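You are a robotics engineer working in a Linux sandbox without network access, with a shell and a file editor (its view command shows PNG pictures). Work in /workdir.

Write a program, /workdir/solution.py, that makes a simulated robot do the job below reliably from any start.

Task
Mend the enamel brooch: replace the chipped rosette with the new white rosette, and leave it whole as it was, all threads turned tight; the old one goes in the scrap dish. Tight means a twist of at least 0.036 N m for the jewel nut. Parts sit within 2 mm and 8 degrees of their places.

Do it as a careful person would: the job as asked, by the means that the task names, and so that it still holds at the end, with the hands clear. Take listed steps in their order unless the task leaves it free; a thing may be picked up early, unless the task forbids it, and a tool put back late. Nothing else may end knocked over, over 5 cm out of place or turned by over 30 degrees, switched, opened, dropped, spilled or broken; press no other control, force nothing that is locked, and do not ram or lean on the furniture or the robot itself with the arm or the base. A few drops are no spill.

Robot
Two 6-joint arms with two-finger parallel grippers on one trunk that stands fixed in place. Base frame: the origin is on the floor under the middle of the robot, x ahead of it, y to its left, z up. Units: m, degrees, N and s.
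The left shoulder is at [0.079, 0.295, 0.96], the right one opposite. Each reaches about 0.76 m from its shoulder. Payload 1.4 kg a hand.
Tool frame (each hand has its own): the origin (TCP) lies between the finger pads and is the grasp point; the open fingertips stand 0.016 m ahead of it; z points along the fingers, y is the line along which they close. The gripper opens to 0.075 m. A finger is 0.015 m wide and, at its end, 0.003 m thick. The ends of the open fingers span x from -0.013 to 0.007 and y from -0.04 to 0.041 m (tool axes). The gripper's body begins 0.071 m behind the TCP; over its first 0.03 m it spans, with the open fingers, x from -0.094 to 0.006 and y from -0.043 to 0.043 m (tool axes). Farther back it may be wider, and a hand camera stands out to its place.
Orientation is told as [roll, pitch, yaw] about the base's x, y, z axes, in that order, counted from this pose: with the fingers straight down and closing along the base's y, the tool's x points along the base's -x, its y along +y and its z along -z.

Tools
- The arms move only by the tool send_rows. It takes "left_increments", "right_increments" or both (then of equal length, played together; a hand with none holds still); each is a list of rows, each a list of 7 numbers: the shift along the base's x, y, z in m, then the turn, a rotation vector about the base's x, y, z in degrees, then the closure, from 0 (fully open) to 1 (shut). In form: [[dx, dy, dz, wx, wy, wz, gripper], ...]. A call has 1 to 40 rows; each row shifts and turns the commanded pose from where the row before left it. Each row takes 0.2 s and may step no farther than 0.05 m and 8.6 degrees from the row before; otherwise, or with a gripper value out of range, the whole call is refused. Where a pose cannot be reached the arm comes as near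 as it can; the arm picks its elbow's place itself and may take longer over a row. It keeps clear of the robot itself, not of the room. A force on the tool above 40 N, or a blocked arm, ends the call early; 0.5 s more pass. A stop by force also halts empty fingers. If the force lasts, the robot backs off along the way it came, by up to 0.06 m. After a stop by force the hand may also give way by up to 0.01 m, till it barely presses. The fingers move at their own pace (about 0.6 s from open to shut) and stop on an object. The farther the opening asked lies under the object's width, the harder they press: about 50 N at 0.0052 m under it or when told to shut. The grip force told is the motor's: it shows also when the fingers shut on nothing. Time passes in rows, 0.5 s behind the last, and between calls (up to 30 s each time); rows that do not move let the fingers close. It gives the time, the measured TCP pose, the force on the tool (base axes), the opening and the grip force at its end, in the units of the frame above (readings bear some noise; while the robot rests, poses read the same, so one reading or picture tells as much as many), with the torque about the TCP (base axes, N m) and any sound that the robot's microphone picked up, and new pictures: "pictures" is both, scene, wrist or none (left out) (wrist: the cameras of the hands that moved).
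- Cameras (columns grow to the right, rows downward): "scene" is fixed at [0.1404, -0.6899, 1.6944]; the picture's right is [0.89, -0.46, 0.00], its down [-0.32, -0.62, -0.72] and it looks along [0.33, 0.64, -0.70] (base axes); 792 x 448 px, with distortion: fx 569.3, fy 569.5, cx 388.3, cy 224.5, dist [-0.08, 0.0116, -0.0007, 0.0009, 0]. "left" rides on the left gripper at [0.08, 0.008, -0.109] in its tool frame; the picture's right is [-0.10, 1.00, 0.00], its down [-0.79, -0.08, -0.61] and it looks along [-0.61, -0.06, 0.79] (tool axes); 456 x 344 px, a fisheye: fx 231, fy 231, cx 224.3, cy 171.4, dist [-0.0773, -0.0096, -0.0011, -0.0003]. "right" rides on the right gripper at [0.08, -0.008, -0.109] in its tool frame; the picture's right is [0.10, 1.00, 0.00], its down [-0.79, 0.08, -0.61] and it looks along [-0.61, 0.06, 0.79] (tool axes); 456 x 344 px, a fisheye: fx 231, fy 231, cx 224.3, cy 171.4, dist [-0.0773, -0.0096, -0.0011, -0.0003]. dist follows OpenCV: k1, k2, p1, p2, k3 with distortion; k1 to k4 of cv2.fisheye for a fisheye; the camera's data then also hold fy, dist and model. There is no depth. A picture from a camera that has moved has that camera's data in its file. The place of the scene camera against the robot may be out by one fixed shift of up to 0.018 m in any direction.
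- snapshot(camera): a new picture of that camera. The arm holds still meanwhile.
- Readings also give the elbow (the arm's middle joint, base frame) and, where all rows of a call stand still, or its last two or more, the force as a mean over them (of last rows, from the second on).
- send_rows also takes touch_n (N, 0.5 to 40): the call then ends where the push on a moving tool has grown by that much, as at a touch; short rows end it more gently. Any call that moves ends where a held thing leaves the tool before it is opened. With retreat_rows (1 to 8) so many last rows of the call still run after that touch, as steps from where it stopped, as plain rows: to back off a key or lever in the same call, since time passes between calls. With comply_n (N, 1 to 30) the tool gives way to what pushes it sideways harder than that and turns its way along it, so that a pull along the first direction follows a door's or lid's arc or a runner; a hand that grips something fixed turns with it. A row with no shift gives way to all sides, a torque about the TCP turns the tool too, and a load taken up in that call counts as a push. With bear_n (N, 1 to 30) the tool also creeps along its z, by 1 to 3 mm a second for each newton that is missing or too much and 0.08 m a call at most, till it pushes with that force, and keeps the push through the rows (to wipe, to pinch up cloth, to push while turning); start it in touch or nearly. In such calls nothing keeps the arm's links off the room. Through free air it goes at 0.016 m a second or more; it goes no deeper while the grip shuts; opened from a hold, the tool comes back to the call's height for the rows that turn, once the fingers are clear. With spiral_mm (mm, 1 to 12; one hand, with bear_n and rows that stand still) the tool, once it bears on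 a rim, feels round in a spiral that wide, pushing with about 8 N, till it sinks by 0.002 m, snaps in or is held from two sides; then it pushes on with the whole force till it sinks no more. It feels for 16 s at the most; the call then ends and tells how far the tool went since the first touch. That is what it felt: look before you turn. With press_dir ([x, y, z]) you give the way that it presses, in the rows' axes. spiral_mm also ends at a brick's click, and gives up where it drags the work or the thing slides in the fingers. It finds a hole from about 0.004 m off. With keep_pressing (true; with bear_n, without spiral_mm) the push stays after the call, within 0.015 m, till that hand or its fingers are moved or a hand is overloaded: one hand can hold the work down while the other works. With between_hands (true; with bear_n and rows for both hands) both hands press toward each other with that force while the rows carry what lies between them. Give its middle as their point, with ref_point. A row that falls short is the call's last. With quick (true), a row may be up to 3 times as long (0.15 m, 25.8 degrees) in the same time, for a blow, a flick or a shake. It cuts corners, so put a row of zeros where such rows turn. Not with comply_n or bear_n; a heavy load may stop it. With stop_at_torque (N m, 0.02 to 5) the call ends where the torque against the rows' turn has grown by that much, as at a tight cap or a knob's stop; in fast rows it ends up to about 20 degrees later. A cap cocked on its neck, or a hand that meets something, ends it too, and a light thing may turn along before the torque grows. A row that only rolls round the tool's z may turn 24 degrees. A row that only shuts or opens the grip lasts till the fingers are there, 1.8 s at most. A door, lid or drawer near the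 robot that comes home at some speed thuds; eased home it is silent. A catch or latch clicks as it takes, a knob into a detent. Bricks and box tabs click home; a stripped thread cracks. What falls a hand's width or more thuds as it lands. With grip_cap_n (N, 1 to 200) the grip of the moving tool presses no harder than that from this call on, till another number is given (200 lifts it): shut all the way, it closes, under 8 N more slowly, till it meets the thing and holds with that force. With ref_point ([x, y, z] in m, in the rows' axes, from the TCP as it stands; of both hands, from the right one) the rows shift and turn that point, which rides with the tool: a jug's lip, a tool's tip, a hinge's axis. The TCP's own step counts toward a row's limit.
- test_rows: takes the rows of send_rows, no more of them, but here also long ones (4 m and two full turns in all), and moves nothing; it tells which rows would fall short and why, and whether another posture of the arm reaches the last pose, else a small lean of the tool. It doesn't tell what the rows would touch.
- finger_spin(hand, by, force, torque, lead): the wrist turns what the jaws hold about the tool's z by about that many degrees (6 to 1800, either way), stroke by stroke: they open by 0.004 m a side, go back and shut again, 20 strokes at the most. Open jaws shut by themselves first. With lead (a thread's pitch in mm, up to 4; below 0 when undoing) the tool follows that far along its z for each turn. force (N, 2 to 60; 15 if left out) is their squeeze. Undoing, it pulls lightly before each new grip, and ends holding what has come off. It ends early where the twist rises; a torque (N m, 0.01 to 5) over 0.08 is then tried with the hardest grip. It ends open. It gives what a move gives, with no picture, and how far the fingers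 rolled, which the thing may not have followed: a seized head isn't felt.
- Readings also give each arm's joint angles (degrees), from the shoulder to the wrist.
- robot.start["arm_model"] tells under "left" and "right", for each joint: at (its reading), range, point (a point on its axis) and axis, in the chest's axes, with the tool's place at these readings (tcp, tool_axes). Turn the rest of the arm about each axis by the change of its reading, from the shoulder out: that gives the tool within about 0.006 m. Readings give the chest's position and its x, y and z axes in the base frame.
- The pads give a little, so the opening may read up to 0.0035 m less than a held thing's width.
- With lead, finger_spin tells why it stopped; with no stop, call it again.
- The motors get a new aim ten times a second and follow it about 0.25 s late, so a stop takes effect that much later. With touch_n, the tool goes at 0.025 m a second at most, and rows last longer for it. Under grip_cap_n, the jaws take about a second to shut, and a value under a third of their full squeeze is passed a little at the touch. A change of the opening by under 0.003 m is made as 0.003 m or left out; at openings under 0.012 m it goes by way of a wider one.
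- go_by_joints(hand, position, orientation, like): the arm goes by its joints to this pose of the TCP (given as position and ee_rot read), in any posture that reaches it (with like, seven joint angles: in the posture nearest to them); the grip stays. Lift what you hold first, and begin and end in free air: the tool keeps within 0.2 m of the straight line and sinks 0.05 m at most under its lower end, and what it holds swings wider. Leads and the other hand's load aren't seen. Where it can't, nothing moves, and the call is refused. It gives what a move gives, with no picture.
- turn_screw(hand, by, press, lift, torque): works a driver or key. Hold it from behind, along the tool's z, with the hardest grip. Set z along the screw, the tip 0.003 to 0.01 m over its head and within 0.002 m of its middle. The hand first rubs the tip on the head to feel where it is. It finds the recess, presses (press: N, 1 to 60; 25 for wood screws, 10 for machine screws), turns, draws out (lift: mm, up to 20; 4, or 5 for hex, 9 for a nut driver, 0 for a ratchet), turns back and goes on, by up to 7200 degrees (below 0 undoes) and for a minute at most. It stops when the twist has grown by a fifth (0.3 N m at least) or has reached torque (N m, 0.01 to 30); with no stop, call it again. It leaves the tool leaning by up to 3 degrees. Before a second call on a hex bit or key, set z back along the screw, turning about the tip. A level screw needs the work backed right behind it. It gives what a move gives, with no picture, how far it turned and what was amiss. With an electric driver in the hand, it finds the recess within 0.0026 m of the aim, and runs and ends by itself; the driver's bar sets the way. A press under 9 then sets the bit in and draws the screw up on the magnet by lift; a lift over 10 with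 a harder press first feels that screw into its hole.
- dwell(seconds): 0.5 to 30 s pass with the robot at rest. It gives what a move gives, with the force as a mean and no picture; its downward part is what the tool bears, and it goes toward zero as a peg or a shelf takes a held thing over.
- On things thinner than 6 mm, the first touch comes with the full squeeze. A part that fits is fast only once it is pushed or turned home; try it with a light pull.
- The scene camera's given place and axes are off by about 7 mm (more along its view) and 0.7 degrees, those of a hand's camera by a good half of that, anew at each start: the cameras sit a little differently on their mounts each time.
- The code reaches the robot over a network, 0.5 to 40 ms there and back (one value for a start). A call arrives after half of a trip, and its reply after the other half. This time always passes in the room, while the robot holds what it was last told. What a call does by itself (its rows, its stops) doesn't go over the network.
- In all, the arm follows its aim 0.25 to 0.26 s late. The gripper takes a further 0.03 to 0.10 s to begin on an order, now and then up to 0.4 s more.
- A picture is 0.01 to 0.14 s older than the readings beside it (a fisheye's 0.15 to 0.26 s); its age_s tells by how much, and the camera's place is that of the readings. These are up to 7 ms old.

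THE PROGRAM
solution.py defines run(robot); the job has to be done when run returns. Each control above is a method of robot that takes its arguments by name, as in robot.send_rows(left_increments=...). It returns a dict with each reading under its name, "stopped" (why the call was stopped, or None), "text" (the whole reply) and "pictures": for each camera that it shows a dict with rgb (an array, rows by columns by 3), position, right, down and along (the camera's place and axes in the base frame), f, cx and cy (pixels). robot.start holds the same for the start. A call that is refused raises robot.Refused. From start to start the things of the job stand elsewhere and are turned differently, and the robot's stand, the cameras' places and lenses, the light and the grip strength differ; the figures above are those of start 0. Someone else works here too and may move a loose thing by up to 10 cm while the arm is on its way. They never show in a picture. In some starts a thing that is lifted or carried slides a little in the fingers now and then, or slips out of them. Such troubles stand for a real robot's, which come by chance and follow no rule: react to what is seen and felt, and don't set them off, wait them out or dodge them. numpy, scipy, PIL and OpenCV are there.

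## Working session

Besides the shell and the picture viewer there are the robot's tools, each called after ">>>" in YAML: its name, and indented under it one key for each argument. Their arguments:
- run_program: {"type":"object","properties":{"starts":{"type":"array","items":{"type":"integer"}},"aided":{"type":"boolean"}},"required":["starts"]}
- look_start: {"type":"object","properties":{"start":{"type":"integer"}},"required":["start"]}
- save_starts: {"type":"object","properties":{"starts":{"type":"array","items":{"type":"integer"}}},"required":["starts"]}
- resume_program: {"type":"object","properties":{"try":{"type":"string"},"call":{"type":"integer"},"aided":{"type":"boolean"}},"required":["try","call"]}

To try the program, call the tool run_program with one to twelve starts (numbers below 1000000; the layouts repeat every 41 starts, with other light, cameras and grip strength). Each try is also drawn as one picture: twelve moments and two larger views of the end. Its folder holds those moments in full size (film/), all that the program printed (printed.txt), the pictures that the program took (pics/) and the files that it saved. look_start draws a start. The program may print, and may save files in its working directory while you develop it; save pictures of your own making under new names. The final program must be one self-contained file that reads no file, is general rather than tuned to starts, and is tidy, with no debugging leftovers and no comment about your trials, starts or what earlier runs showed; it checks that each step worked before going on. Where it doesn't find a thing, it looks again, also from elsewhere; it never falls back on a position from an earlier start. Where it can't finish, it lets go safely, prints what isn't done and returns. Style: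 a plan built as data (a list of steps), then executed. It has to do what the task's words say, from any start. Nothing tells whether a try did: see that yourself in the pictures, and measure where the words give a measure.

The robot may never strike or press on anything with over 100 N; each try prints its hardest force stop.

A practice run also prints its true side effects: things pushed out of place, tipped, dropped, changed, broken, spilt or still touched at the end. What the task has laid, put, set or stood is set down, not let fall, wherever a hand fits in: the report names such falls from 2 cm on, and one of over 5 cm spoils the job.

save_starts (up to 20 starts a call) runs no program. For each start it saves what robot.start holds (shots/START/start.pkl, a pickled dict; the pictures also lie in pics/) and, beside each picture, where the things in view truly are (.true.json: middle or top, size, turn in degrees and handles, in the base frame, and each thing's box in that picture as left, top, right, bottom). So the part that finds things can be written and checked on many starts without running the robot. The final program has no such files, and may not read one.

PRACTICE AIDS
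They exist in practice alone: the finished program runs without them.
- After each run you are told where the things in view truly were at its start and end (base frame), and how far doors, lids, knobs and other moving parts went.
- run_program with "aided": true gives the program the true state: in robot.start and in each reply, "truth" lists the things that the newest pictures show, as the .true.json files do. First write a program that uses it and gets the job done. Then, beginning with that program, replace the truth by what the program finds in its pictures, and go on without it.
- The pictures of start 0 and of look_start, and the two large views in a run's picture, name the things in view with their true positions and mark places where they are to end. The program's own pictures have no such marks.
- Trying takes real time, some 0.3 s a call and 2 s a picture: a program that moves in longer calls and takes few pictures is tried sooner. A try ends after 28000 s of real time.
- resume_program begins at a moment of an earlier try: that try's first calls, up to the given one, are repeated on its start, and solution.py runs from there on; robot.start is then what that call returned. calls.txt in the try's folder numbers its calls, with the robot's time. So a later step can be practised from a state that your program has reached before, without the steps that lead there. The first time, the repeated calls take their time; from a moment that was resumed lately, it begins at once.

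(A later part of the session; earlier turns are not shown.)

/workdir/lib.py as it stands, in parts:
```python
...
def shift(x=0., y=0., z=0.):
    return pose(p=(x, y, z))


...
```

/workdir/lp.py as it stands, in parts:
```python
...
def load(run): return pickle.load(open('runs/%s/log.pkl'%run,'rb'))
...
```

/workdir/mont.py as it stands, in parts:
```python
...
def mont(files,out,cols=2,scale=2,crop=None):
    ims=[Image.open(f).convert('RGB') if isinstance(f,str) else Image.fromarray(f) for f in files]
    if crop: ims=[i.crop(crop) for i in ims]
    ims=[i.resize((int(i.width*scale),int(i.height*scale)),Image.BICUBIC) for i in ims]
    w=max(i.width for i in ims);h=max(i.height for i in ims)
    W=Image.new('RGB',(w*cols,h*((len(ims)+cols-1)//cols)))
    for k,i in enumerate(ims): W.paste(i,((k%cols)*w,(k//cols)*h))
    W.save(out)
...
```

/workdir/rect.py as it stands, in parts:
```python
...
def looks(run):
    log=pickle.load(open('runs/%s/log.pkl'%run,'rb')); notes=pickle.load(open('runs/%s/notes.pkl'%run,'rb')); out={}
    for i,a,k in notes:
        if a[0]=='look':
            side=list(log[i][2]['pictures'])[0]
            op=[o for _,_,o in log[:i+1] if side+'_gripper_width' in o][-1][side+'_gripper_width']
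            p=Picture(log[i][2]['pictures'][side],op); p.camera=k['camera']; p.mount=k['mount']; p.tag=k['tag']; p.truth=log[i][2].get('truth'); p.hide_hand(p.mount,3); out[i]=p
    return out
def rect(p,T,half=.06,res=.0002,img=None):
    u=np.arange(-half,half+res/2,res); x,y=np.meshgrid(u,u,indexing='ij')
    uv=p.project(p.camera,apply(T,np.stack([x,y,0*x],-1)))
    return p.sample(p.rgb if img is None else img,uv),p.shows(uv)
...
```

```bash
cd /workdir; cat src/c_board.py src/d_arm.py
```

```text
# ---------------------------------------------------------------- the board

MAT = np.array([.1037, .2436])          # half sizes of the grey mat
BOARD = np.array([.110, .250])          # half sizes of the wooden board under it
PEGS = np.array([[-.04, .17], [.05, .095], [.05, .17], [-.04, .095]])
PEG_RADIUS, PEG_HEIGHT = .0119, .0079
BLOCK, BLOCK_HEIGHT = .024, .024        # half size and height of the block that holds the brooch
BENCH_HEIGHTS = (.76, .72, .80, .68, .84)

# Colour mixes in which the edges of the mat, the board, a peg and the block are clean steps.
EDGE_MIXES = np.array([[1, 0, -.55], [0, -1, 0], [1, 0, -1], [1, 0, -1]], np.float32)
EDGE_WEIGHTS = np.array([1, 1, 2, 1.5])


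def board_edges(eye):
    """Points on the board's edges as seen from `eye`: place, rising side, direction and kind."""
    found = []

    def line(a, b, rising, kind, count):
        t = (np.arange(count)[:, None] + .5) / count
        a, b = np.array(a, float), np.array(b, float)
        found.append((a + t * (b - a), np.tile(rising, (count, 1)), np.tile(unit(b - a), (count, 1)), [kind] * count))

    for s in (1, -1):
        for (x, y), z, kind in ((MAT, 0, 0), (BOARD, -.0013, 1)):
            if s * eye[0] < x:
                line((s * x, -y, z), (s * x, y, z), (s, 0, 0), kind, 80)
            if s * eye[1] < y:
                line((-x, s * y, z), (x, s * y, z), (0, s, 0), kind, 34)
        if s * eye[0] > .06:
            line((s * BLOCK, -.022, 0), (s * BLOCK, .022, 0), (-s, 0, 0), 3, 20)
        if s * eye[1] > .06:
            line((-.022, s * BLOCK, 0), (.022, s * BLOCK, 0), (0, -s, 0), 3, 20)
    for peg in PEGS:
        away = np.arctan2(peg[1] - eye[1], peg[0] - eye[0])
        for angles, z in ((np.linspace(-1.4, 1.4, 16), PEG_HEIGHT), (np.pi + np.linspace(-1.3, 1.3, 6), 0)):
            u = ring(away + angles)
            found.append((np.r_[peg, z] + PEG_RADIUS * u, -u, np.cross(UP, u), [2] * len(u)))
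    return [np.concatenate(column) for column in zip(*found)]


def track_board(picture, camera, guess, spread):
    """Refines the camera's pose on the board's edges, given a guess and its covariance.

    Returns the pose, its information matrix and the share of the edge points that agree with it.
    """
    images = [picture.rgb @ mix for mix in EDGE_MIXES]
    noise = .6
    prior = np.linalg.inv(spread) * noise ** 2
    for reach, scale in ((7, 3), (5, 1.5), (3, 1), (2, .6), (2, .35), (1.5, .25)):
        points, rising, along, kind = board_edges(camera[:3, 3])
        uv, n = picture.edge_normals(camera, points, rising, along)
        seen = picture.shows(uv) & ((kind != 1) | (reach < 4))
        r, height = np.zeros((2, len(uv)))
        for k in np.unique(kind[seen]):
            these = seen & (kind == k)
            r[these], height[these] = peaks(*picture.slopes(images[k], uv[these], n[these], reach))
        good = height > np.where(kind == 3, 8, 12)
        if good.sum() < 25:
            return guess, np.zeros((6, 6)), 0.
        A = picture.jacobian(camera, points[good], n[good])
        x, H = robust_step(A, r[good], EDGE_WEIGHTS[kind[good]], scale, prior, untwist(camera @ inv(guess)))
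        camera = twist(x) @ camera
    agree = np.zeros(len(uv), bool)
    agree[good] = np.abs(r[good] - A @ x) < .7
    shares = [agree[seen].mean()] + [agree[seen & (kind == 2)].mean() + .2] * int((seen & (kind == 2)).sum() > 15)
    picture.dbg = (uv, seen, agree, kind)
    return camera, H / noise ** 2, min(shares)


def pull_to_mat(picture, guess, start):
    """Draws a rough camera pose (`start` metres off) onto the mat's border and the pegs."""
    warmth = cv2.GaussianBlur(np.clip(picture.warmth(), 0, .28), (0, 0), .7)
    border = (warmth < .14) & grow(warmth >= .14, 1) & ~picture.hidden
    uv = np.argwhere(border)[:, ::-1].astype(float)
    n = unit(np.stack([cv2.Sobel(warmth, cv2.CV_32F, *d)[border] for d in ((1, 0), (0, 1))], 1))
    rays, beside = picture.rays(uv), picture.rays(uv + n)
    sides, half = np.array([[-1., 0], [1, 0], [0, -1], [0, 1]]), np.repeat(MAT, 2)
    at_eye = np.eye(6)
    at_eye[:3, 3:] = -np.cross(np.eye(3), guess[:3, 3]).T
    prior = at_eye.T @ np.diag([1 / .02 ** 2] * 3 + [1 / .08 ** 2] * 3) @ at_eye
    camera = guess
    for tolerance in np.geomspace(start, .002, 10):
        at = picture.on_plane(camera, rays)
        step = picture.on_plane(camera, beside) - at
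        facing, k = unit(step), np.argmax(step @ sides.T, 1)
        rising = sides[k]
        off = (at * rising).sum(1) - half[k]
        good = ((facing * rising).sum(1) > .9) & (np.abs(off) < 2 * tolerance)
        good &= (np.abs(at) < MAT + 2 * tolerance).all(1) & (np.linalg.norm(step, axis=1) < .008)
        points = np.c_[at - off[:, None] * rising, 0 * off]
        radial = picture.on_plane(camera, rays, PEG_HEIGHT / 2)[:, None] - PEGS[:3]
        miss = np.linalg.norm(radial + unit(facing)[:, None] * PEG_RADIUS, axis=2)
        j = np.argmin(miss, 1)
        on_peg = (miss.min(1) < 2 * tolerance + .003) & ~good
        points[on_peg] = np.c_[PEGS[j] - facing * PEG_RADIUS, 0 * off + PEG_HEIGHT / 2][on_peg]
        rising = np.where(on_peg[:, None], facing, rising)
        off = np.where(on_peg, np.maximum(miss.min(1) - .002, 0), off)
        good |= on_peg
        if good.sum() < 30:
            break
        rising = np.c_[rising, 0 * off][good]
        q, across = picture.edge_normals(camera, points[good], rising, np.cross(UP, rising))
        A, w = picture.jacobian(camera, points[good], across), 1 / (1 + (off[good] / tolerance) ** 2) ** 2
        r = ((uv[good] - q) * across).sum(1)
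        x, _ = robust_step(A, r, w, 1e3, prior * (tolerance / .001) ** 2, untwist(camera @ inv(guess)))
        camera = twist(x) @ camera
    return camera


def board_guesses(picture, camera):
    """Likely poses of the board in the frame in which the camera's pose is given, the best first."""
    cell, band = .006, .024
    grey = np.where(picture.warmth() < .14, 1., -1.).astype(np.float32) * ~picture.hidden
    x, y = np.meshgrid(np.arange(-.1, 1.1, cell), np.arange(-.8, .8, cell), indexing="ij")
    u = np.stack(np.meshgrid(*[np.arange(-50, 51) * cell] * 2, indexing="ij"), -1)
    found = []
    for height in BENCH_HEIGHTS:
        top = picture.sample(grey, picture.project(camera, np.stack([x, y, 0 * x + height], -1)), cv2.INTER_LINEAR)
        for yaw in range(-90, 90, 5):
            outside = (np.abs(u @ turn("z", yaw)[:2, :2]) - MAT).max(-1)
            template = np.select([outside < -band, outside < 0, outside < band], [.3, 1, -1.3], 0).astype(np.float32)
            score = cv2.filter2D(top, -1, template, borderType=cv2.BORDER_CONSTANT)
            best = np.unravel_index(np.argmax(score), score.shape)
            found.append((score[best] * (1 - abs(height - BENCH_HEIGHTS[0])), x[best], y[best], height, yaw))
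    found.sort(reverse=True)
    return [shift(*f[1:4]) @ turn("z", f[4] + flip) for f in found[:6] for flip in (0, 180)]


# ---------------------------------------------------------------- one arm

JOINTS = [0, 1, 3, 4, 5, 6]                             # the third of the seven readings is no joint
FRICTION = np.array([.4, 1.3, .7, .7, .85, .7])         # how far a joint trails its command
PULSE = np.array([.75, 2.0, 1.0, 1.15, 1.35, 1.05])     # the short push that just moves a joint
BACKLASH = np.array([.15, .06, .06, .06, .08, .06])      # play between a motor and its link
TIP = np.array([0., 0., .016])                          # between the fingertips, in the tool's frame
OPENING = .075


def grip_pose(point, yaw, lean=0.):
    """The tool's pose with its fingertips about `point`, leaning toward the camera's side."""
    return shift(*point) @ turn("z", yaw) @ turn("y", -lean) @ pose(FINGERS_DOWN) @ shift(*-TIP)


class Arm:
    """Moves one arm by its joints against their friction, and tracks where it truly is on the board."""

    def __init__(self, robot, side):
        self.robot, self.side = robot, side
        start, model = robot.start, robot.start["arm_model"][side]
        chest = pose(np.array(start["chest axes"]).T, start["chest position"])
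        self.zero, self.limits = np.array(model["at"])[JOINTS], np.array(model["range"], float)[JOINTS]
        self.limits += np.array([[5, -5], [5, -5], [16, -5], [3, -3], [4, -4], [4, -4]])
        self.pivots = apply(chest, np.array(model["point"])[JOINTS])
        self.axes = unit(np.array(model["axis"])[JOINTS] @ chest[:3, :3].T)
        self.home = chest @ pose(Rotation.from_matrix(np.array(model["tool_axes"]).T).as_matrix(), model["tcp"])
        self.q = self.read_joints(start)
        self.reading, self.command, self.closure = start, self.q.copy(), 0.
        self.pulse = np.array([PULSE, PULSE])           # learnt, for turning forward and backward
        self.friction = np.array([FRICTION, FRICTION])
        self.base = np.eye(4)                           # the robot's base in the board's frame
        self.offset, self.play = np.zeros((2, 6))       # true joint angle less its reading
        self.doubt = None                               # covariance of base, offset and play
        data = start["pictures"][side]
        axes = Rotation.from_matrix(np.array([data["right"], data["down"], data["along"]]).T)
        self.nominal_mount = inv(self.forward(self.q)) @ pose(axes.as_matrix(), data["position"])
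        self.mount = self.nominal_mount
        self.finger_pictures = [Picture(data, self.opening)]

    # -- kinematics

    def chain(self, q):
        """The tool's pose at these joint angles, and each joint's twist."""
        T, twists = np.eye(4), []
        for axis, pivot, angle in zip(self.axes, self.pivots, np.radians(q - self.zero)):
            a, p = T[:3, :3] @ axis, apply(T, pivot)
            twists.append([p[1] * a[2] - p[2] * a[1], p[2] * a[0] - p[0] * a[2], p[0] * a[1] - p[1] * a[0], *a])
            R = cv2.Rodrigues(axis * angle)[0]
            T = T @ pose(R, pivot - R @ pivot)
        return T @ self.home, np.array(twists).T

    def forward(self, q):
        return self.chain(q)[0]

    def rates(self, q, point):
        """Motion of a point of the tool (metres) and the tool's turn (radians), per degree of each joint."""
        T, twists = self.chain(q)
        linear = twists[:3] + np.cross(twists[3:].T, apply(T, point)).T
        return T, np.radians(np.vstack([linear, twists[3:]]))

    def read_joints(self, reading):
        """The joint angles, made finer with the help of the tool's pose."""
        q = np.array(reading[self.side + "_joint angles"])[JOINTS]
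        T, J = self.rates(q, np.zeros(3))
        R = Rotation.from_euler("xyz", reading[self.side + "_ee_rot"], degrees=True).as_matrix() @ FINGERS_DOWN
        miss = np.r_[reading[self.side + "_position"] - T[:3, 3], rotvec(R @ T[:3, :3].T)]
        w = np.repeat([1e4, 1e3], 3)
        A = np.vstack([J * w[:, None], np.eye(6) / .06])
        return q + np.linalg.lstsq(A, np.r_[miss * w, np.zeros(6)], rcond=None)[0]

    def solve(self, target, near=None):
        """Joint readings at which the tool truly has this pose on the board, or None."""
        target = inv(self.base) @ target
        q = (self.q if near is None else near) + self.offset
        for _ in range(25):
            T, J = self.rates(q, np.zeros(3))
            miss = np.r_[target[:3, 3] - T[:3, 3], rotvec(target @ inv(T))]
            if np.abs(miss).max() < 1e-5:
                q = q - self.offset
                return q if self.margin(q) >= 0 else None
            q = q + np.clip(np.linalg.solve(J.T @ J + 1e-10 * np.eye(6), J.T @ miss), -20, 20)
            q[2] = max(q[2], 5)
        return None

    def margin(self, q):
        return min((q - self.limits[:, 0]).min(), (self.limits[:, 1] - q).min())

    @property
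    def tool(self):
        """The tool's true pose on the board."""
        return self.base @ self.forward(self.q + self.offset + self.play)

    @property
    def tip(self):
        return apply(self.tool, TIP)

    @property
    def opening(self):
        return self.reading[self.side + "_gripper_width"]

    # -- readings and pictures

    def note(self, reading):
        """Takes in a reply of the robot: the play follows the motors, and doubt grows with the way gone."""
        q = self.read_joints(reading)
        moved, self.q, self.reading = q - self.q, q, reading
        moved = moved * (np.abs(moved) > .05)
        self.play = np.clip(self.play - moved, np.minimum(self.play, -BACKLASH), np.maximum(self.play, BACKLASH))
        if self.doubt is not None:
            kept = np.exp(-np.abs(moved) / .5)
            self.play = np.where(kept < .3, np.clip(self.play, -BACKLASH, BACKLASH), self.play)
            keep = np.r_[np.ones(12), kept]
            growth = np.r_[np.zeros(6), .002 * np.abs(moved), .15 ** 2 * (1 - kept ** 2) + .02 ** 2]
            self.doubt = self.doubt * np.outer(keep, keep) + np.diag(growth)

    def snapshot(self):
        picture = Picture(self.robot.snapshot(camera=self.side)["pictures"][self.side], self.opening)
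        picture.hide_hand(self.mount, 4)
        return picture

    def camera_rates(self):
        """The camera's twist on the board per unit of base, offset and play."""
        twists = self.chain(self.q + self.offset + self.play)[1]
        turns = self.base[:3, :3] @ twists[3:]
        joints = np.radians(np.vstack([self.base[:3, :3] @ twists[:3] + np.cross(self.base[:3, 3], turns.T).T, turns]))
        return np.hstack([np.eye(6), joints, joints])

    def register(self, picture):
        """Finds the board in a picture and corrects the arm's model by it. Tells whether that worked."""
        guess, J = self.tool @ self.mount, self.camera_rates()
        spread = J @ self.doubt @ J.T + np.diag([1e-4 ** 2] * 3 + [5e-4 ** 2] * 3)
        sure = np.sqrt(np.trace(spread[3:, 3:])) < .02
        best = None
        for start in (0, .012, .03) if sure else (.03, .012):
            camera = pull_to_mat(picture, guess, start) if start else guess
            result = track_board(picture, camera, guess, spread * (4 if start else 1))
            best = result if best is None or result[2] > best[2] else best
            if best[2] > .72:
                break
        camera, information, picture.share = best
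        picture.camera = guess
        if picture.share < .55:
            return False
        prior = np.linalg.inv(self.doubt)
        gain = self.doubt @ J.T @ np.linalg.inv(spread)
        picture.jump = untwist(inv(guess @ inv(self.mount)) @ camera @ inv(self.mount))
        for _ in range(3):
            x = gain @ untwist(camera @ inv(self.tool @ self.mount))
            self.base = twist(x[:6]) @ self.base
            self.offset, self.play = self.offset + x[6:12], self.play + x[12:]
        self.doubt = np.linalg.inv(prior + J.T @ information @ J)
        picture.camera = self.tool @ self.mount
        picture.doubt = J @ self.doubt @ J.T
        return True

    def find_board(self, picture):
        """Looks for the board anywhere in the picture."""
        best = (0, None)
        for board in board_guesses(picture, self.forward(self.q) @ self.mount):
            self.start_tracking(inv(board))
            self.register(picture)
            best = max(best, (picture.share, board), key=lambda b: b[0])
            if picture.share > .8:
                return True
        self.start_tracking(inv(best[1]))
        return self.register(picture) and picture.share > .65

    def start_tracking(self, base):
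        self.base, self.offset, self.play = base, np.zeros(6), np.zeros(6)
        self.doubt = np.diag(np.r_[.03, .03, .03, .006, .006, .1, [2.] * 6, [.15] * 6] ** 2)

    # -- moving

    def send(self, commands, **options):
        """Runs through these joint commands, one row each (more where a row would be too long)."""
        rows, last = [], self.forward(self.command)
        for q in commands:
            T = self.forward(q)
            step = np.r_[T[:3, 3] - last[:3, 3], np.degrees(rotvec(T @ inv(last)))]
            parts = int(max(np.linalg.norm(step[:3]) / .048, np.linalg.norm(step[3:]) / 8.4)) + 1
            rows += [[*map(float, step / parts), float(self.closure)]] * parts
            last = T
        for i in range(0, len(rows), 40):
            reply = self.robot.send_rows(**{self.side + "_increments": rows[i:i + 40]}, **options)
            self.note(reply)
            if reply["stopped"] or "out of reach" in reply["text"]:
                self.command = self.q.copy()
                return False
        self.command = np.array(commands[-1], float)
        return True

    @property
    def bias(self):
        """Command less angle at which a joint is driven neither way."""
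        return (self.friction[0] - self.friction[1]) / 2

    def lead(self, direction):
        """What to add to the commands so that joints moving in this direction don't trail."""
        return self.bias + np.clip(direction, -1, 1) * self.friction.mean(0)

    def follow(self, path, rest=1, learn=True):
        """Moves through these joint angles, a row each, leading every joint by its friction."""
        path, start = np.array(path), self.q
        steps = np.diff(np.vstack([start, path]), axis=0)
        commands = [q + self.lead(step / .08) for q, step in zip(path, steps)]
        done = self.send(commands + commands[-1:] * rest + [path[-1] + self.bias])
        if done and learn:
            for j in np.flatnonzero((np.abs(steps[-2:]).min(0) > .08) & (np.abs(path[-1] - start) > 1.5)):
                way = int(steps[-1, j] < 0)
                short = (path[-1, j] - self.q[j]) * np.sign(steps[-1, j])
                self.friction[way, j] += .4 * np.clip(short, -1, 1)
        return done

    def line(self, target, speed=.02):
        """Joint angles along the straight way to a pose on the board, easing in and out."""
        start = self.base @ self.forward(self.q + self.offset)
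        length = max(np.linalg.norm(target[:3, 3] - start[:3, 3]) / speed,
                     np.degrees(np.linalg.norm(rotvec(target @ inv(start)))) / 6)
        count = int(length * 1.3) + 2
        path, q = [], self.q
        for t in np.arange(1, count + 1) / count:
            q = self.solve(between(start, target, t - .1 * np.sin(2 * np.pi * t)), q)
            if q is None:
                return None
            path.append(q)
        return path

    def nudge(self, change, learn=True):
        """Turns joints by small angles with one short push each."""
        active, way = np.abs(change) > .035, (change < 0).astype(int)
        start, joints = self.q, np.arange(6)
        push = np.sign(change) * (self.pulse[way, joints] + 1.25 * np.abs(change))
        rest = start + change * active + self.bias
        self.send([np.where(active, start + self.bias + push, rest), rest])
        if learn:
            short = np.clip((change - (self.q - start)) * np.sign(change), -.5, .35)
            stuck = np.abs(self.q - start) < .04
            self.pulse[way, joints] += active * (.8 * short + .05 * stuck)
            self.pulse = np.clip(self.pulse, .3 * PULSE, 2.2 * PULSE)

    def miss(self, target, point):
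        """Shift of a point of the tool, and turn of the tool, that are still needed."""
        tool = self.tool
        return np.r_[apply(target, point) - apply(tool, point), np.degrees(rotvec(target @ inv(tool)))]

    def settle(self, target, across, height=.001, angle=1., point=TIP, tries=14):
        """Nudges the tool until its `point` is within `across` and `height` of the target pose's."""
        tolerance = np.array([across, across, height, angle, angle, angle])
        for _ in range(tries):
            miss = self.miss(target, point) / tolerance
            if max(np.hypot(*miss[:2]), np.abs(miss[2:]).max()) < 1:
                return True
            J = self.rates(self.q + self.offset, point)[1]
            J = np.vstack([self.base[:3, :3] @ J[:3], np.degrees(self.base[:3, :3] @ J[3:])]) / tolerance[:, None]
            change = fewest_joints(J, miss)
            slack = np.clip(self.play + np.sign(change) * BACKLASH, -2 * BACKLASH, 2 * BACKLASH)
            self.nudge(np.clip(change + slack * (slack * change > 0), -2, 2))
        return False

    def set_opening(self, width, **options):
        self.closure = float(np.clip(1 - width / OPENING, 0, 1))
        self.send([self.command] * 2, **options)


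def fewest_joints(J, miss):
    """Joint changes that cancel most of the miss; each joint used costs its own scatter."""
    best = (np.inf, None)
    for code in range(1, 64):
        used = (code >> np.arange(6)) & 1 > 0
        A = J[:, used]
        x = np.linalg.solve(A.T @ A + .3 * np.eye(A.shape[1]), A.T @ miss)
        cost = ((A @ x - miss) ** 2).sum() + (A ** 2).sum(0) @ (.07 ** 2 + (.15 * x) ** 2)
        if cost < best[0]:
            change = np.zeros(6)
            change[used] = x
            best = (cost, change)
    return best[1]
```

```bash
cd /workdir; cat src/z_dev.py exp_common.py body.py rect.py lp.py
```

```text
# ---- development only
import pickle as _pickle, time as _time, traceback as _tb, os as _os
class Logged:
    def __init__(s, robot):
        s._r = robot; s.Refused = robot.Refused; s.old = []
        if globals().get('RESUME'):
            s.old = _pickle.load(open('/workdir/runs/%s/log.pkl' % RESUME[0], 'rb'))[:RESUME[1] + 1]
        s.start = s.old[0][2] if s.old else robot.start
        s.log = [('start', None, s.start)]; s.last = s.start
    def __getattr__(s, name):
        def f(**k):
            if len(s.log) < len(s.old):
                n, kk, o = s.old[len(s.log)]
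                assert n == name, ('replay differs', len(s.log), n, name)
                if kk != k: print('REPLAY ARGS DIFFER', len(s.log))
                s.log.append((n, kk, o)); s.last = o
                if len(s.log) == len(s.old): print('---- live from here')
                if isinstance(o, str): raise s.Refused(o)
                return o
            try: o = getattr(s._r, name)(**k)
            except s.Refused as e:
                s.log.append((name, k, str(e))); print('REFUSED', e); raise
            s.log.append((name, k, o)); s.last = o
            return o
        return f
NOTES = []
class Until(Exception): pass
def until(n):
    if len(ROBOT.log) - 1 >= n: raise Until
def mark(*a, **k): NOTES.append((len(ROBOT.log) - 1, a, k))
def truth(name):
    for _, _, o in ROBOT.log[::-1]:
        for t in o.get('truth', []) if isinstance(o, dict) else []:
            if t['name'] == name and 'centre' in t: return t
def tr(*names):
    o = [o for _, _, o in ROBOT.log if isinstance(o, dict) and o.get('truth')]
    if not o: return ''
    b = np.array([t for t in ROBOT.start['truth'] if t['name'] == 'brooch board'][0]['centre']) - [0, 0, .007]
    return ' | '.join('%s %s y%d t%s' % (t['name'].split()[0], np.round((t['centre'] - b) * 1e3).astype(int), t.get('yaw'), t.get('tilt'))
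                      for n in names for t in o[-1]['truth'] if t['name'].startswith(n) and 'centre' in t)
_run = run
def run(robot):
    global ROBOT
    ROBOT = Logged(robot); t = _time.time()
    np.set_printoptions(precision=2, suppress=True, linewidth=200)
    try: _run(ROBOT)
    finally:
        _pickle.dump(ROBOT.log, open('log.pkl', 'wb')); _pickle.dump(NOTES, open('notes.pkl', 'wb'))
        print('real', round(_time.time() - t), 'cpu', round(_time.process_time()), 'calls', len(ROBOT.log))
def look(arm,tag=''):
    p=arm.snapshot(); ok=arm.register(p); mark('look',camera=p.camera,mount=arm.mount,tag=tag)
    print('look',len(ROBOT.log)-1,tag,ok,'%.2f'%p.share,'tip',arm.tip*1e3,'tilt %.1f'%(180-tilt_of(arm.tool)),'yaw %.1f'%yaw_of(arm.tool@pose(FINGERS_DOWN)),'open %.1f'%(arm.opening*1e3),'jump',p.jump[:3]*1e3 if ok else '')
    return p
def setup(robot):
    arm=Arm(robot,'left'); other=Arm(robot,'right')
    other.follow(other.line(grip_pose([.27,-.27,.98],0)))
    arm.follow(arm.line(grip_pose([.36,.10,.93],-25,10)))
    p=arm.snapshot(); arm.finger_pictures.append(p)
    arm.mount,u=calibrate_mount(arm.finger_pictures,arm.nominal_mount); print('mount',arm.mount[:3,3]*1e3,u*1e3)
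    p.hide_hand(arm.mount,4)
    print('found',arm.find_board(p),p.share,inv(arm.base)[:3,3],yaw_of(arm.base),arm.offset)
    return arm
def go(arm,T,speed=.02): return arm.follow(arm.line(T,speed))
def place(arm,T,across=.0006,height=.001,n=5):
    for i in range(n):
        p=look(arm); m=arm.miss(T,TIP)
        if np.hypot(*m[:2])<across and abs(m[2])<height: break
        arm.settle(T,across*.7,height*.7,1.5,tries=5)
    return p
def spin(arm,**k):
    r=arm.robot.finger_spin(hand=arm.side,**k); arm.note(r); arm.command=arm.q.copy(); print('SPIN',k,r['text'][:1500]); return r
def arc(arm,deg,rise=0.,centre=None,step=7.):
    start=arm.base@arm.forward(arm.q+arm.offset); c=apply(start,TIP) if centre is None else centre
    n=int(abs(deg)/step*1.2)+2; path=[]; q=arm.q
    for t in np.arange(1,n+1)/n:
        t=t-.1*np.sin(2*np.pi*t)
        q=arm.solve(shift(*c)@shift(z=rise*t)@turn('z',deg*t)@shift(*-c)@start,q); path.append(q)
    return path
def ft(arm):
    r=arm.reading; s=arm.side
    return 'F %s T %s grip %.1f open %.1f cmd-q %s'%(np.array(r[s+'_ft_force']),np.array(r[s+'_wrist_torque']),r[s+'_grip_force'],arm.opening*1e3,arm.command-arm.q)
def to_nut(robot):
    arm=setup(robot)
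    arm.set_opening(.03)
    go(arm,grip_pose([0,0,.08],-10)); arm.finger_pictures.append(look(arm))
    arm.mount,u=calibrate_mount(arm.finger_pictures,arm.nominal_mount); print('mount',arm.mount[:3,3]*1e3,u*1e3)
    go(arm,grip_pose([0,0,.06],-10)); place(arm,grip_pose([0,0,.06],-10),.001,.002)
    T=grip_pose([0,0,.046],-10); go(arm,T,.005); place(arm,T)
    return arm
def P(arm): print('     ',tr('jewel','yellow','pink','chipped','brooch back'),'\n     ',ft(arm),[l for l in arm.reading['text'].split('\n') if not l.startswith(('left','right','chest','time'))][:3])
def unscrewed(robot,n):
    arm=to_nut(robot)
    arm.set_opening(0,grip_cap_n=15); arm.set_opening(0); look(arm)
    arm.follow(arc(arm,30),learn=False); look(arm)
    arm.follow(arc(arm,30),learn=False); look(arm)
    for i in range(8):
        arm.set_opening(.03); look(arm)
        go(arm,shift(z=.015)@arm.tool); go(arm,grip_pose([0,0,.06],-120)); place(arm,grip_pose([0,0,.06],-120),.001,.002)
        T=grip_pose([0,0,.046],-120); go(arm,T,.005); place(arm,T,.001)
        arm.set_opening(0,grip_cap_n=15); arm.set_opening(0); look(arm,'gripped')
        arm.follow(arc(arm,180,.0003),learn=False); look(arm,'turned')
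    for i in range(n):
        h=.0465+i*.00025
        arm.set_opening(.03)
        go(arm,shift(z=.015)@arm.tool); go(arm,grip_pose([0,0,.06],-120)); 
        T=grip_pose([0,0,h],-120); go(arm,T,.005); place(arm,T,.001)
        arm.set_opening(0,grip_cap_n=15); arm.set_opening(0)
        arm.follow(arc(arm,180,.0000),learn=False); look(arm,'turned')
    return arm
def P(arm): print('     ',tr('jewel','yellow','pink','chipped','new','brooch back'),'\n     ',ft(arm),[l for l in arm.reading['text'].split('\n') if not l.startswith(('left','right','chest','time'))][:3])
def gq(arm,T,speed=.02): return arm.follow(arm.line(T,speed),learn=False)
def apart(robot):
    arm=unscrewed(robot,4); P(arm)
    go(arm,shift(z=.004)@arm.tool,.002); look(arm,'pull'); P(arm)
    go(arm,shift(z=.02)@arm.tool,.005); look(arm,'nut up'); P(arm)
    def put(x,y,z,yaw,w):
        go(arm,grip_pose([x,y,.08],yaw)); go(arm,grip_pose([x,y,z+.014],yaw)); place(arm,grip_pose([x,y,z+.014],yaw),.0015,.003); P(arm)
        gq(arm,grip_pose([x,y,z-.002],yaw),.003); look(arm,'down'); P(arm)
        arm.set_opening(w); gq(arm,shift(z=.03)@arm.tool,.01); look(arm,'left it'); P(arm)
        go(arm,grip_pose([x,y,.08],yaw))
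    put(-.06,-.06,.001,-10,.03)
    for name,w,z,spot in (('yellow',.045,.040,(.05,.095,.010)),('pink',.06,.0365,(-.04,.17,.012)),('chipped',.075,.031,(.015,-.075,.004))):
        print('=====',name,len(ROBOT.log)-1)
        arm.set_opening(w); go(arm,grip_pose([0,0,.065],0)); place(arm,grip_pose([0,0,.065],0),.0015,.003); P(arm)
        T=grip_pose([0,0,z],0); gq(arm,shift(z=.002)@T,.005); place(arm,T,.0006,.0007); P(arm)
        arm.set_opening(0,grip_cap_n=15); arm.set_opening(0); look(arm,'gripped '+name); P(arm)
        for i in range(3):
            gq(arm,grip_pose([0,0,z+.009*(i+1)],0),.003); look(arm,'lift'); P(arm)
        go(arm,grip_pose([0,0,.08],0)); look(arm,'high '+name)
        put(*spot,0 if name!='chipped' else 45,w)
    arm.set_opening(.075)
    global PEGS
    PEGS=PEGS[[2]]
    for yaw in (60,30,0,-30,-60,-90,-120):
        go(arm,grip_pose([0,0,.06],yaw)); look(arm,'post')
    go(arm,grip_pose([0,0,.06],0))
    for yaw in (0,-60,60):
        go(arm,grip_pose([0,0,.035],yaw)); look(arm,'post')
    go(arm,grip_pose([0,0,.06],0,20)); look(arm,'post')
    go(arm,grip_pose([0,0,.07],0)); print('END',len(ROBOT.log)-1)
    return arm
def with_new(robot):
    arm=apart(robot)
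    T=grip_pose([-.04,.095,.0125],10)
    go(arm,grip_pose([-.04,.095,.07],10)); look(arm,'new');go(arm,shift(z=.02)@T); place(arm,shift(z=.02)@T,.0015,.003)
    gq(arm,shift(z=.002)@T,.005); place(arm,T,.0006,.0007); P(arm)
    arm.set_opening(0,grip_cap_n=15); arm.set_opening(0); look(arm,'gripped new'); P(arm)
    gq(arm,shift(z=.06)@T); go(arm,grip_pose([0,0,.07],0)); look(arm,'high new'); P(arm)
    return arm
def P(arm): print('     ',tr(*WATCH),'\n     ',ft(arm),[l for l in arm.reading['text'].split('\n') if not l.startswith(('left','right','chest','time'))][:3])
WATCH=('new','brooch back')
RESUME=('020_start2',388)
def run(robot):
    arm=with_new(robot); print(arm.pulse,arm.friction)
    rng=np.random.default_rng(1)
    for i in range(20):
        r=[0,1,1.5,2,2.5,3,3.5][i%7]*1e-3; a=rng.uniform(0,6.28); c=np.array([-.0013+r*np.cos(a),.0011+r*np.sin(a)])
        T=grip_pose([*c,.057],0); gq(arm,T,.005); place(arm,T,.001,.001,2); print('TRIAL',r*1e3,(c-[-.0013,.0011])*1e3); look(arm,'before')
        gq(arm,shift(z=-.009)@arm.tool,.002); look(arm,'after'); P(arm)
        gq(arm,shift(z=.02)@arm.tool,.005)
import pickle,numpy as np,cv2
from lib import *
from mont import mont
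def looks(run):
    log=pickle.load(open('runs/%s/log.pkl'%run,'rb')); notes=pickle.load(open('runs/%s/notes.pkl'%run,'rb')); out={}
    for i,a,k in notes:
        if a[0]=='look':
            side=list(log[i][2]['pictures'])[0]
            op=[o for _,_,o in log[:i+1] if side+'_gripper_width' in o][-1][side+'_gripper_width']
            p=Picture(log[i][2]['pictures'][side],op); p.camera=k['camera']; p.mount=k['mount']; p.tag=k['tag']; p.truth=log[i][2].get('truth'); p.hide_hand(p.mount,3); out[i]=p
    return out
def rect(p,T,half=.06,res=.0002,img=None):
    u=np.arange(-half,half+res/2,res); x,y=np.meshgrid(u,u,indexing='ij')
    uv=p.project(p.camera,apply(T,np.stack([x,y,0*x],-1)))
    return p.sample(p.rgb if img is None else img,uv),p.shows(uv)
if __name__=='__main__':
    L=looks('020_start2'); ims=[]
    for z in (.024,.026,.028,.046,.048,.05):
        a=[rect(p,shift(z=z),.06,.00025)[0] for p in L.values() if p.tag=='post']
        ims.append(np.clip(np.mean(a,0)*1.5,0,255).astype(np.uint8))
    mont(ims,'my/v.png',3,1)
import pickle,sys,numpy as np
from mont import mont
def load(run): return pickle.load(open('runs/%s/log.pkl'%run,'rb'))
def img(log,i,side=None):
    P=log[i][2]['pictures']; return P[side or list(P)[0]]['rgb']
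if __name__=='__main__':
    log=load(sys.argv[1]); crop=eval(sys.argv[5]) if len(sys.argv)>5 else None
    mont([img(log,int(i)) for i in sys.argv[4].split(',')],'my/v.png',int(sys.argv[2]),float(sys.argv[3]),crop)
```

```bash
cd /workdir; ls runs; python3 -c "
from rect import *
L=looks('020_start2')
print([(i,p.tag) for i,p in L.items() if p.tag])
"; cat mont.py
```

```text
002_start1
005_start2
006_start3
007_start2
008_start2
009_start2
010_start2
011_start2
012_start2
013_start2
014_start2
015_start2
016_start2
017_start2
018_start2
019_start2
020_start2
021_start2
[(44, 'gripped'), (46, 'turned'), (63, 'gripped'), (65, 'turned'), (80, 'gripped'), (82, 'turned'), (97, 'gripped'), (99, 'turned'), (116, 'gripped'), (118, 'turned'), (135, 'gripped'), (137, 'turned'), (157, 'gripped'), (159, 'turned'), (174, 'gripped'), (176, 'turned'), (188, 'turned'), (200, 'turned'), (212, 'turned'), (226, 'turned'), (228, 'pull'), (230, 'nut up'), (238, 'down'), (241, 'left it'), (254, 'gripped yellow'), (256, 'lift'), (258, 'lift'), (260, 'lift'), (262, 'high yellow'), (270, 'down'), (273, 'left it'), (288, 'gripped pink'), (290, 'lift'), (292, 'lift'), (294, 'lift'), (296, 'high pink'), (306, 'down'), (309, 'left it'), (324, 'gripped chipped'), (326, 'lift'), (328, 'lift'), (330, 'lift'), (332, 'high chipped'), (337, 'down'), (340, 'left it'), (344, 'post'), (346, 'post'), (348, 'post'), (350, 'post'), (352, 'post'), (354, 'post'), (356, 'post'), (359, 'post'), (361, 'post'), (363, 'post'), (365, 'post'), (368, 'new'), (385, 'gripped new'), (388, 'high new')]
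import sys
from PIL import Image
def mont(files,out,cols=2,scale=2,crop=None):
    ims=[Image.open(f).convert('RGB') if isinstance(f,str) else Image.fromarray(f) for f in files]
    if crop: ims=[i.crop(crop) for i in ims]
    ims=[i.resize((int(i.width*scale),int(i.height*scale)),Image.BICUBIC) for i in ims]
    w=max(i.width for i in ims);h=max(i.height for i in ims)
    W=Image.new('RGB',(w*cols,h*((len(ims)+cols-1)//cols)))
    for k,i in enumerate(ims): W.paste(i,((k%cols)*w,(k//cols)*h))
    W.save(out)
if __name__=='__main__':
    mont(sys.argv[4:],sys.argv[1],int(sys.argv[2]),float(sys.argv[3]))
```

View /workdir/start0/pics/000_scene.png

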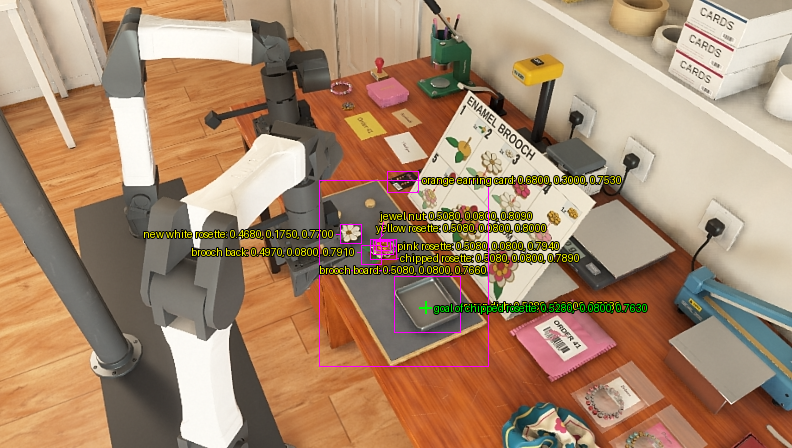

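```bash
cd /workdir; python3 -c "
from rect import *
L=looks('020_start2')
print(sorted(L))
"; python3 lp.py 020_start2 3 1.3 5,8,44,254,262,296,332,348,368; python3 -c "
import pickle
l=pickle.load(open('runs/020_start2/log.pkl','rb'))
for t in l[0][2]['truth']: print(t)
"
```

```text
[6, 8, 14, 16, 18, 21, 23, 25, 27, 30, 32, 36, 38, 41, 44, 46, 48, 52, 54, 56, 58, 60, 63, 65, 67, 71, 73, 75, 77, 80, 82, 84, 88, 90, 92, 94, 97, 99, 101, 105, 107, 109, 113, 116, 118, 120, 124, 126, 128, 130, 132, 135, 137, 139, 143, 149, 151, 154, 157, 159, 161, 165, 167, 169, 171, 174, 176, 182, 184, 188, 194, 196, 200, 206, 208, 212, 218, 220, 222, 226, 228, 230, 233, 236, 238, 241, 245, 247, 249, 251, 254, 256, 258, 260, 262, 265, 268, 270, 273, 277, 279, 283, 285, 288, 290, 292, 294, 296, 299, 302, 304, 306, 309, 313, 315, 321, 324, 326, 328, 330, 332, 335, 337, 340, 344, 346, 348, 350, 352, 354, 356, 359, 361, 363, 365, 368, 370, 372, 374, 380, 382, 385, 388, 390, 396, 402, 408, 414]
{'name': 'new white rosette', 'centre': [0.368, 0.125, 0.77], 'size': [0.058, 0.058, 0.006], 'yaw': -80.0, 'tilt': 0, 'foot_top_z': [0.767, 0.773]}
{'name': 'pink rosette', 'centre': [0.408, 0.03, 0.794], 'size': [0.043, 0.04, 0.006], 'yaw': -90.0, 'tilt': 0, 'foot_top_z': [0.792, 0.797]}
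{'name': 'yellow rosette', 'centre': [0.408, 0.03, 0.8], 'size': [0.029, 0.027, 0.006], 'yaw': -90.0, 'tilt': 0, 'foot_top_z': [0.797, 0.803]}
{'name': 'jewel nut', 'centre': [0.408, 0.03, 0.809], 'size': [0.014, 0.014, 0.012], 'yaw': -90.0, 'tilt': 0, 'foot_top_z': [0.803, 0.815]}
{'name': 'chipped rosette', 'centre': [0.408, 0.03, 0.789], 'size': [0.058, 0.058, 0.006], 'yaw': -90.0, 'tilt': 0, 'foot_top_z': [0.786, 0.792]}
{'name': 'scrap dish', 'top': [0.428, -0.13, 0.763], 'size': [0.1, 0.09], 'yaw': 180.0}
{'name': 'brooch back', 'centre': [0.397, 0.03, 0.791], 'size': [0.054, 0.055, 0.033], 'yaw': -90.0, 'tilt': 0, 'foot_top_z': [0.775, 0.808]}
{'name': 'scrap dish', 'centre': [0.428, -0.13, 0.768], 'size': [0.11, 0.1, 0.018], 'yaw': -90.0, 'tilt': 0, 'foot_top_z': [0.759, 0.777]}
{'name': 'brooch board', 'centre': [0.408, 0.03, 0.766], 'size': [0.5, 0.22, 0.033], 'yaw': -90.0, 'tilt': 0, 'foot_top_z': [0.75, 0.783]}
{'name': 'orange earring card', 'centre': [0.58, 0.25, 0.753], 'size': [0.052, 0.072, 0.006], 'yaw': -85.0, 'tilt': 0, 'foot_top_z': [0.75, 0.756]}
{'name': 'brooch leaflet', 'centre': [0.652, -0.02, 0.883], 'size': [0.42, 0.193, 0.265], 'yaw': -90.0, 'tilt': 0, 'foot_top_z': [0.75, 1.015]}
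{'name': 'padded mailer', 'centre': [0.63, -0.32, 0.757], 'size': [0.13, 0.17, 0.014], 'yaw': -88.0, 'tilt': 0, 'foot_top_z': [0.75, 0.764]}
{'name': 'purple earring card', 'centre': [0.665, 0.245, 0.753], 'size': [0.052, 0.072, 0.006], 'yaw': -94.0, 'tilt': 0, 'foot_top_z': [0.75, 0.756]}Traceback (most recent call last):
  File "/workdir/lp.py", line 8, in <module>
    mont([img(log,int(i)) for i in sys.argv[4].split(',')],'my/v.png',int(sys.argv[2]),float(sys.argv[3]),crop)
          ~~~^^^^^^^^^^^^
  File "/workdir/lp.py", line 5, in img
    P=log[i][2]['pictures']; return P[side or list(P)[0]]['rgb']
                                              ~~~~~~~^^^
IndexError: list index out of range
```

```bash
cd /workdir; python3 lp.py 020_start2 3 1.3 6,8,44,254,262,296,332,348,368
```

```text
(no output)
```

View /workdir/my/v.png

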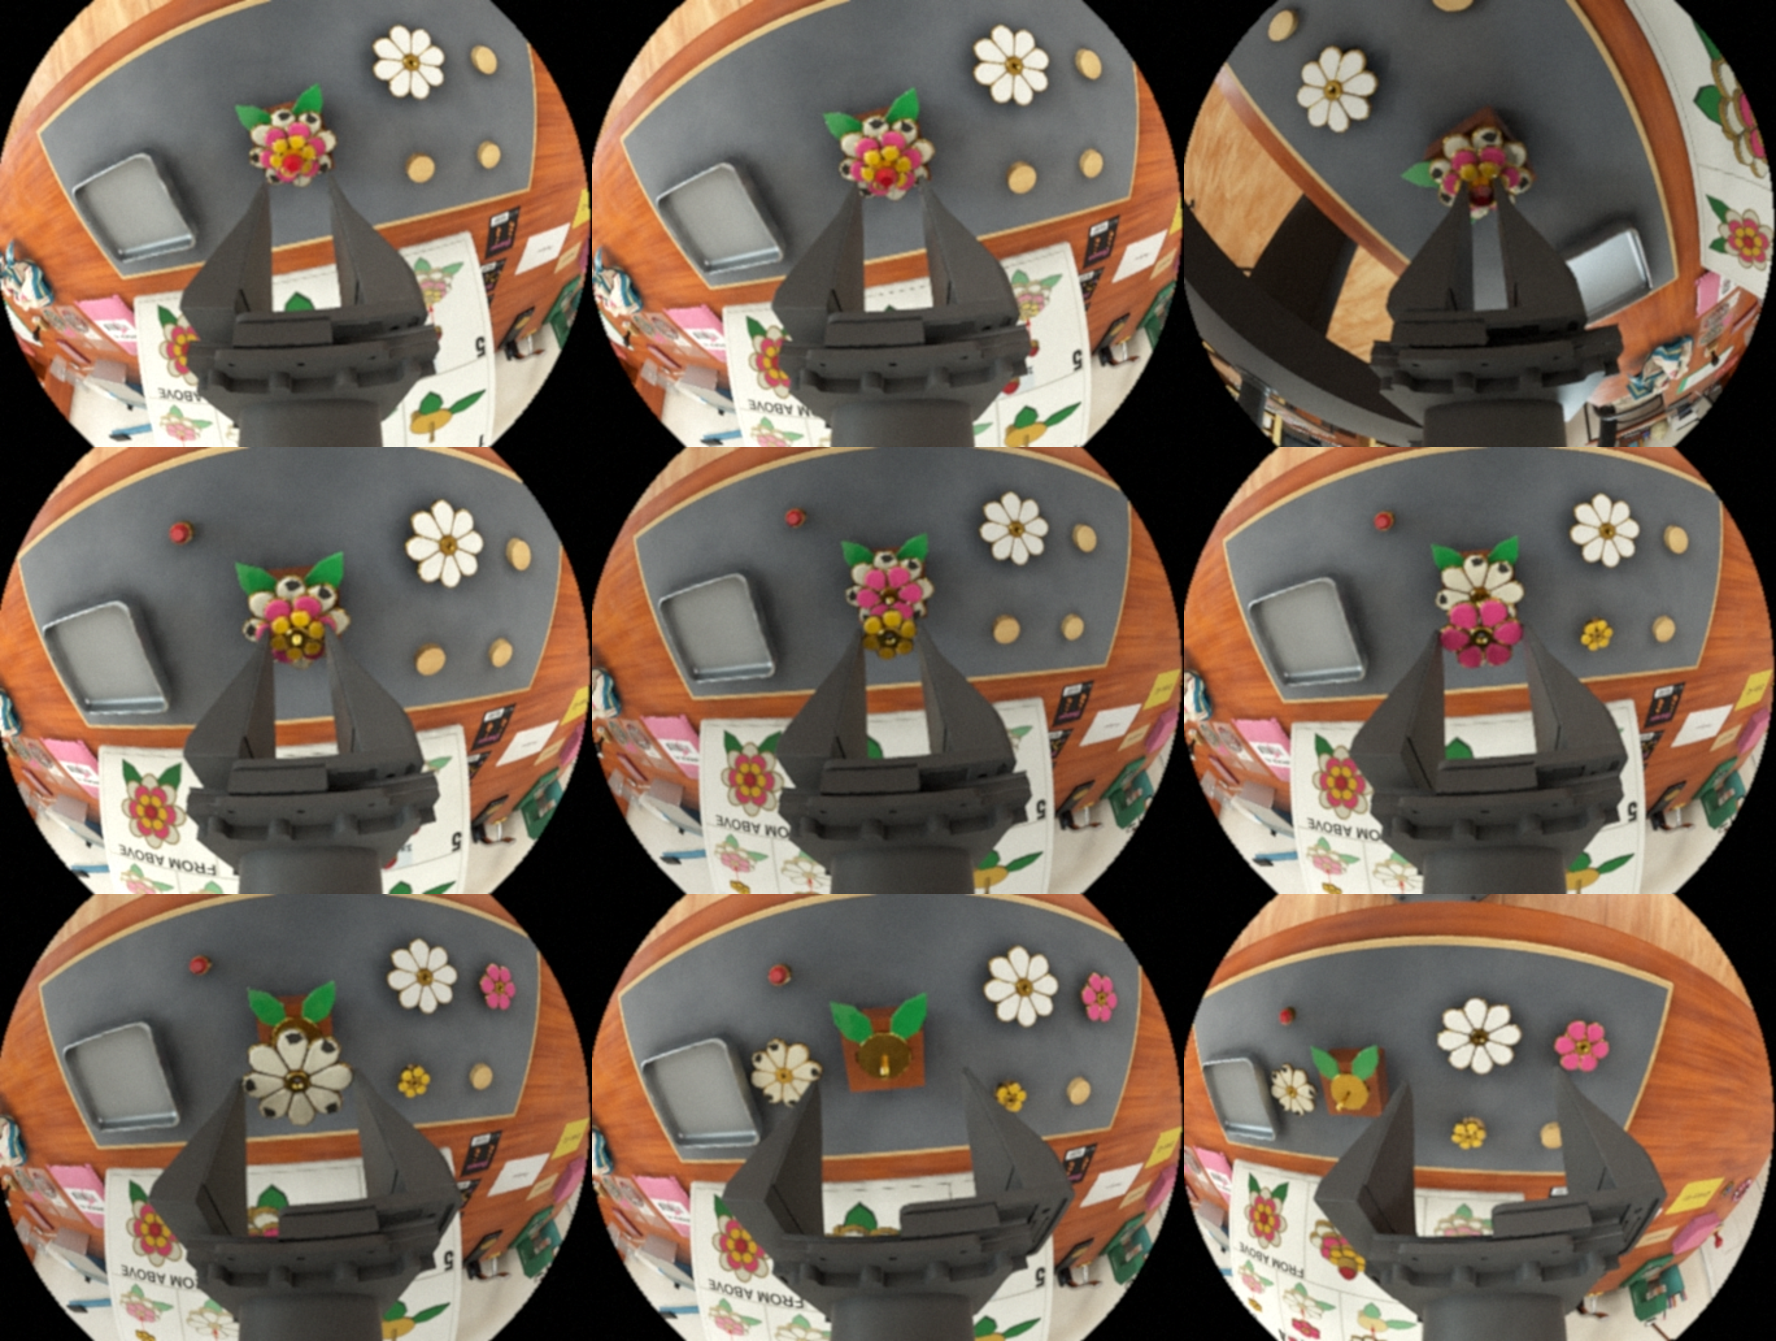

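```bash
cd /workdir; cat > m1.py <<'E'
from rect import *
L=looks('020_start2')
def avg(ids,c,half,res):
    a=[];w=[]
    for i in ids:
        im,ok=rect(L[i],shift(*c),half,res); a.append(im); w.append(ok)
    a=np.array(a); w=np.array(w)[...,None]+1e-6
    return np.clip((a*w).sum(0)/w.sum(0)*1.2,0,255).astype(np.uint8)
ims=[]
ids=[i for i in L if i<=368 and np.linalg.norm(L[i].camera[:3,3]-[-.04,.095,.01])<.2]
print(ids)
for z in (.008,.010,.012,.014): ims.append(avg(ids,(-.04,.095,z),.035,.00016))
ids=[i for i in L if i<=222]
for z in (.030,.036,.041,.044): ims.append(avg(ids,(0,0,z),.035,.00016))
for z in (.046,.049,.052,.055): ims.append(avg(ids,(0,0,z),.0175,.00008))
mont(ims,'my/v.png',4,1)
E
python3 m1.py
```

```text
[8, 14, 16, 18, 21, 30, 38, 41, 44, 52, 58, 60, 63, 71, 75, 77, 80, 88, 94, 97, 105, 109, 113, 116, 126, 130, 132, 135, 151, 154, 157, 165, 167, 169, 171, 174, 182, 184, 194, 196, 206, 208, 218, 220, 222, 249, 251, 254, 256, 265, 268, 270, 273, 279, 283, 285, 288, 290, 292, 299, 302, 304, 306, 309, 315, 321, 324, 326, 328, 350, 352, 354, 356, 359, 361, 365]
```

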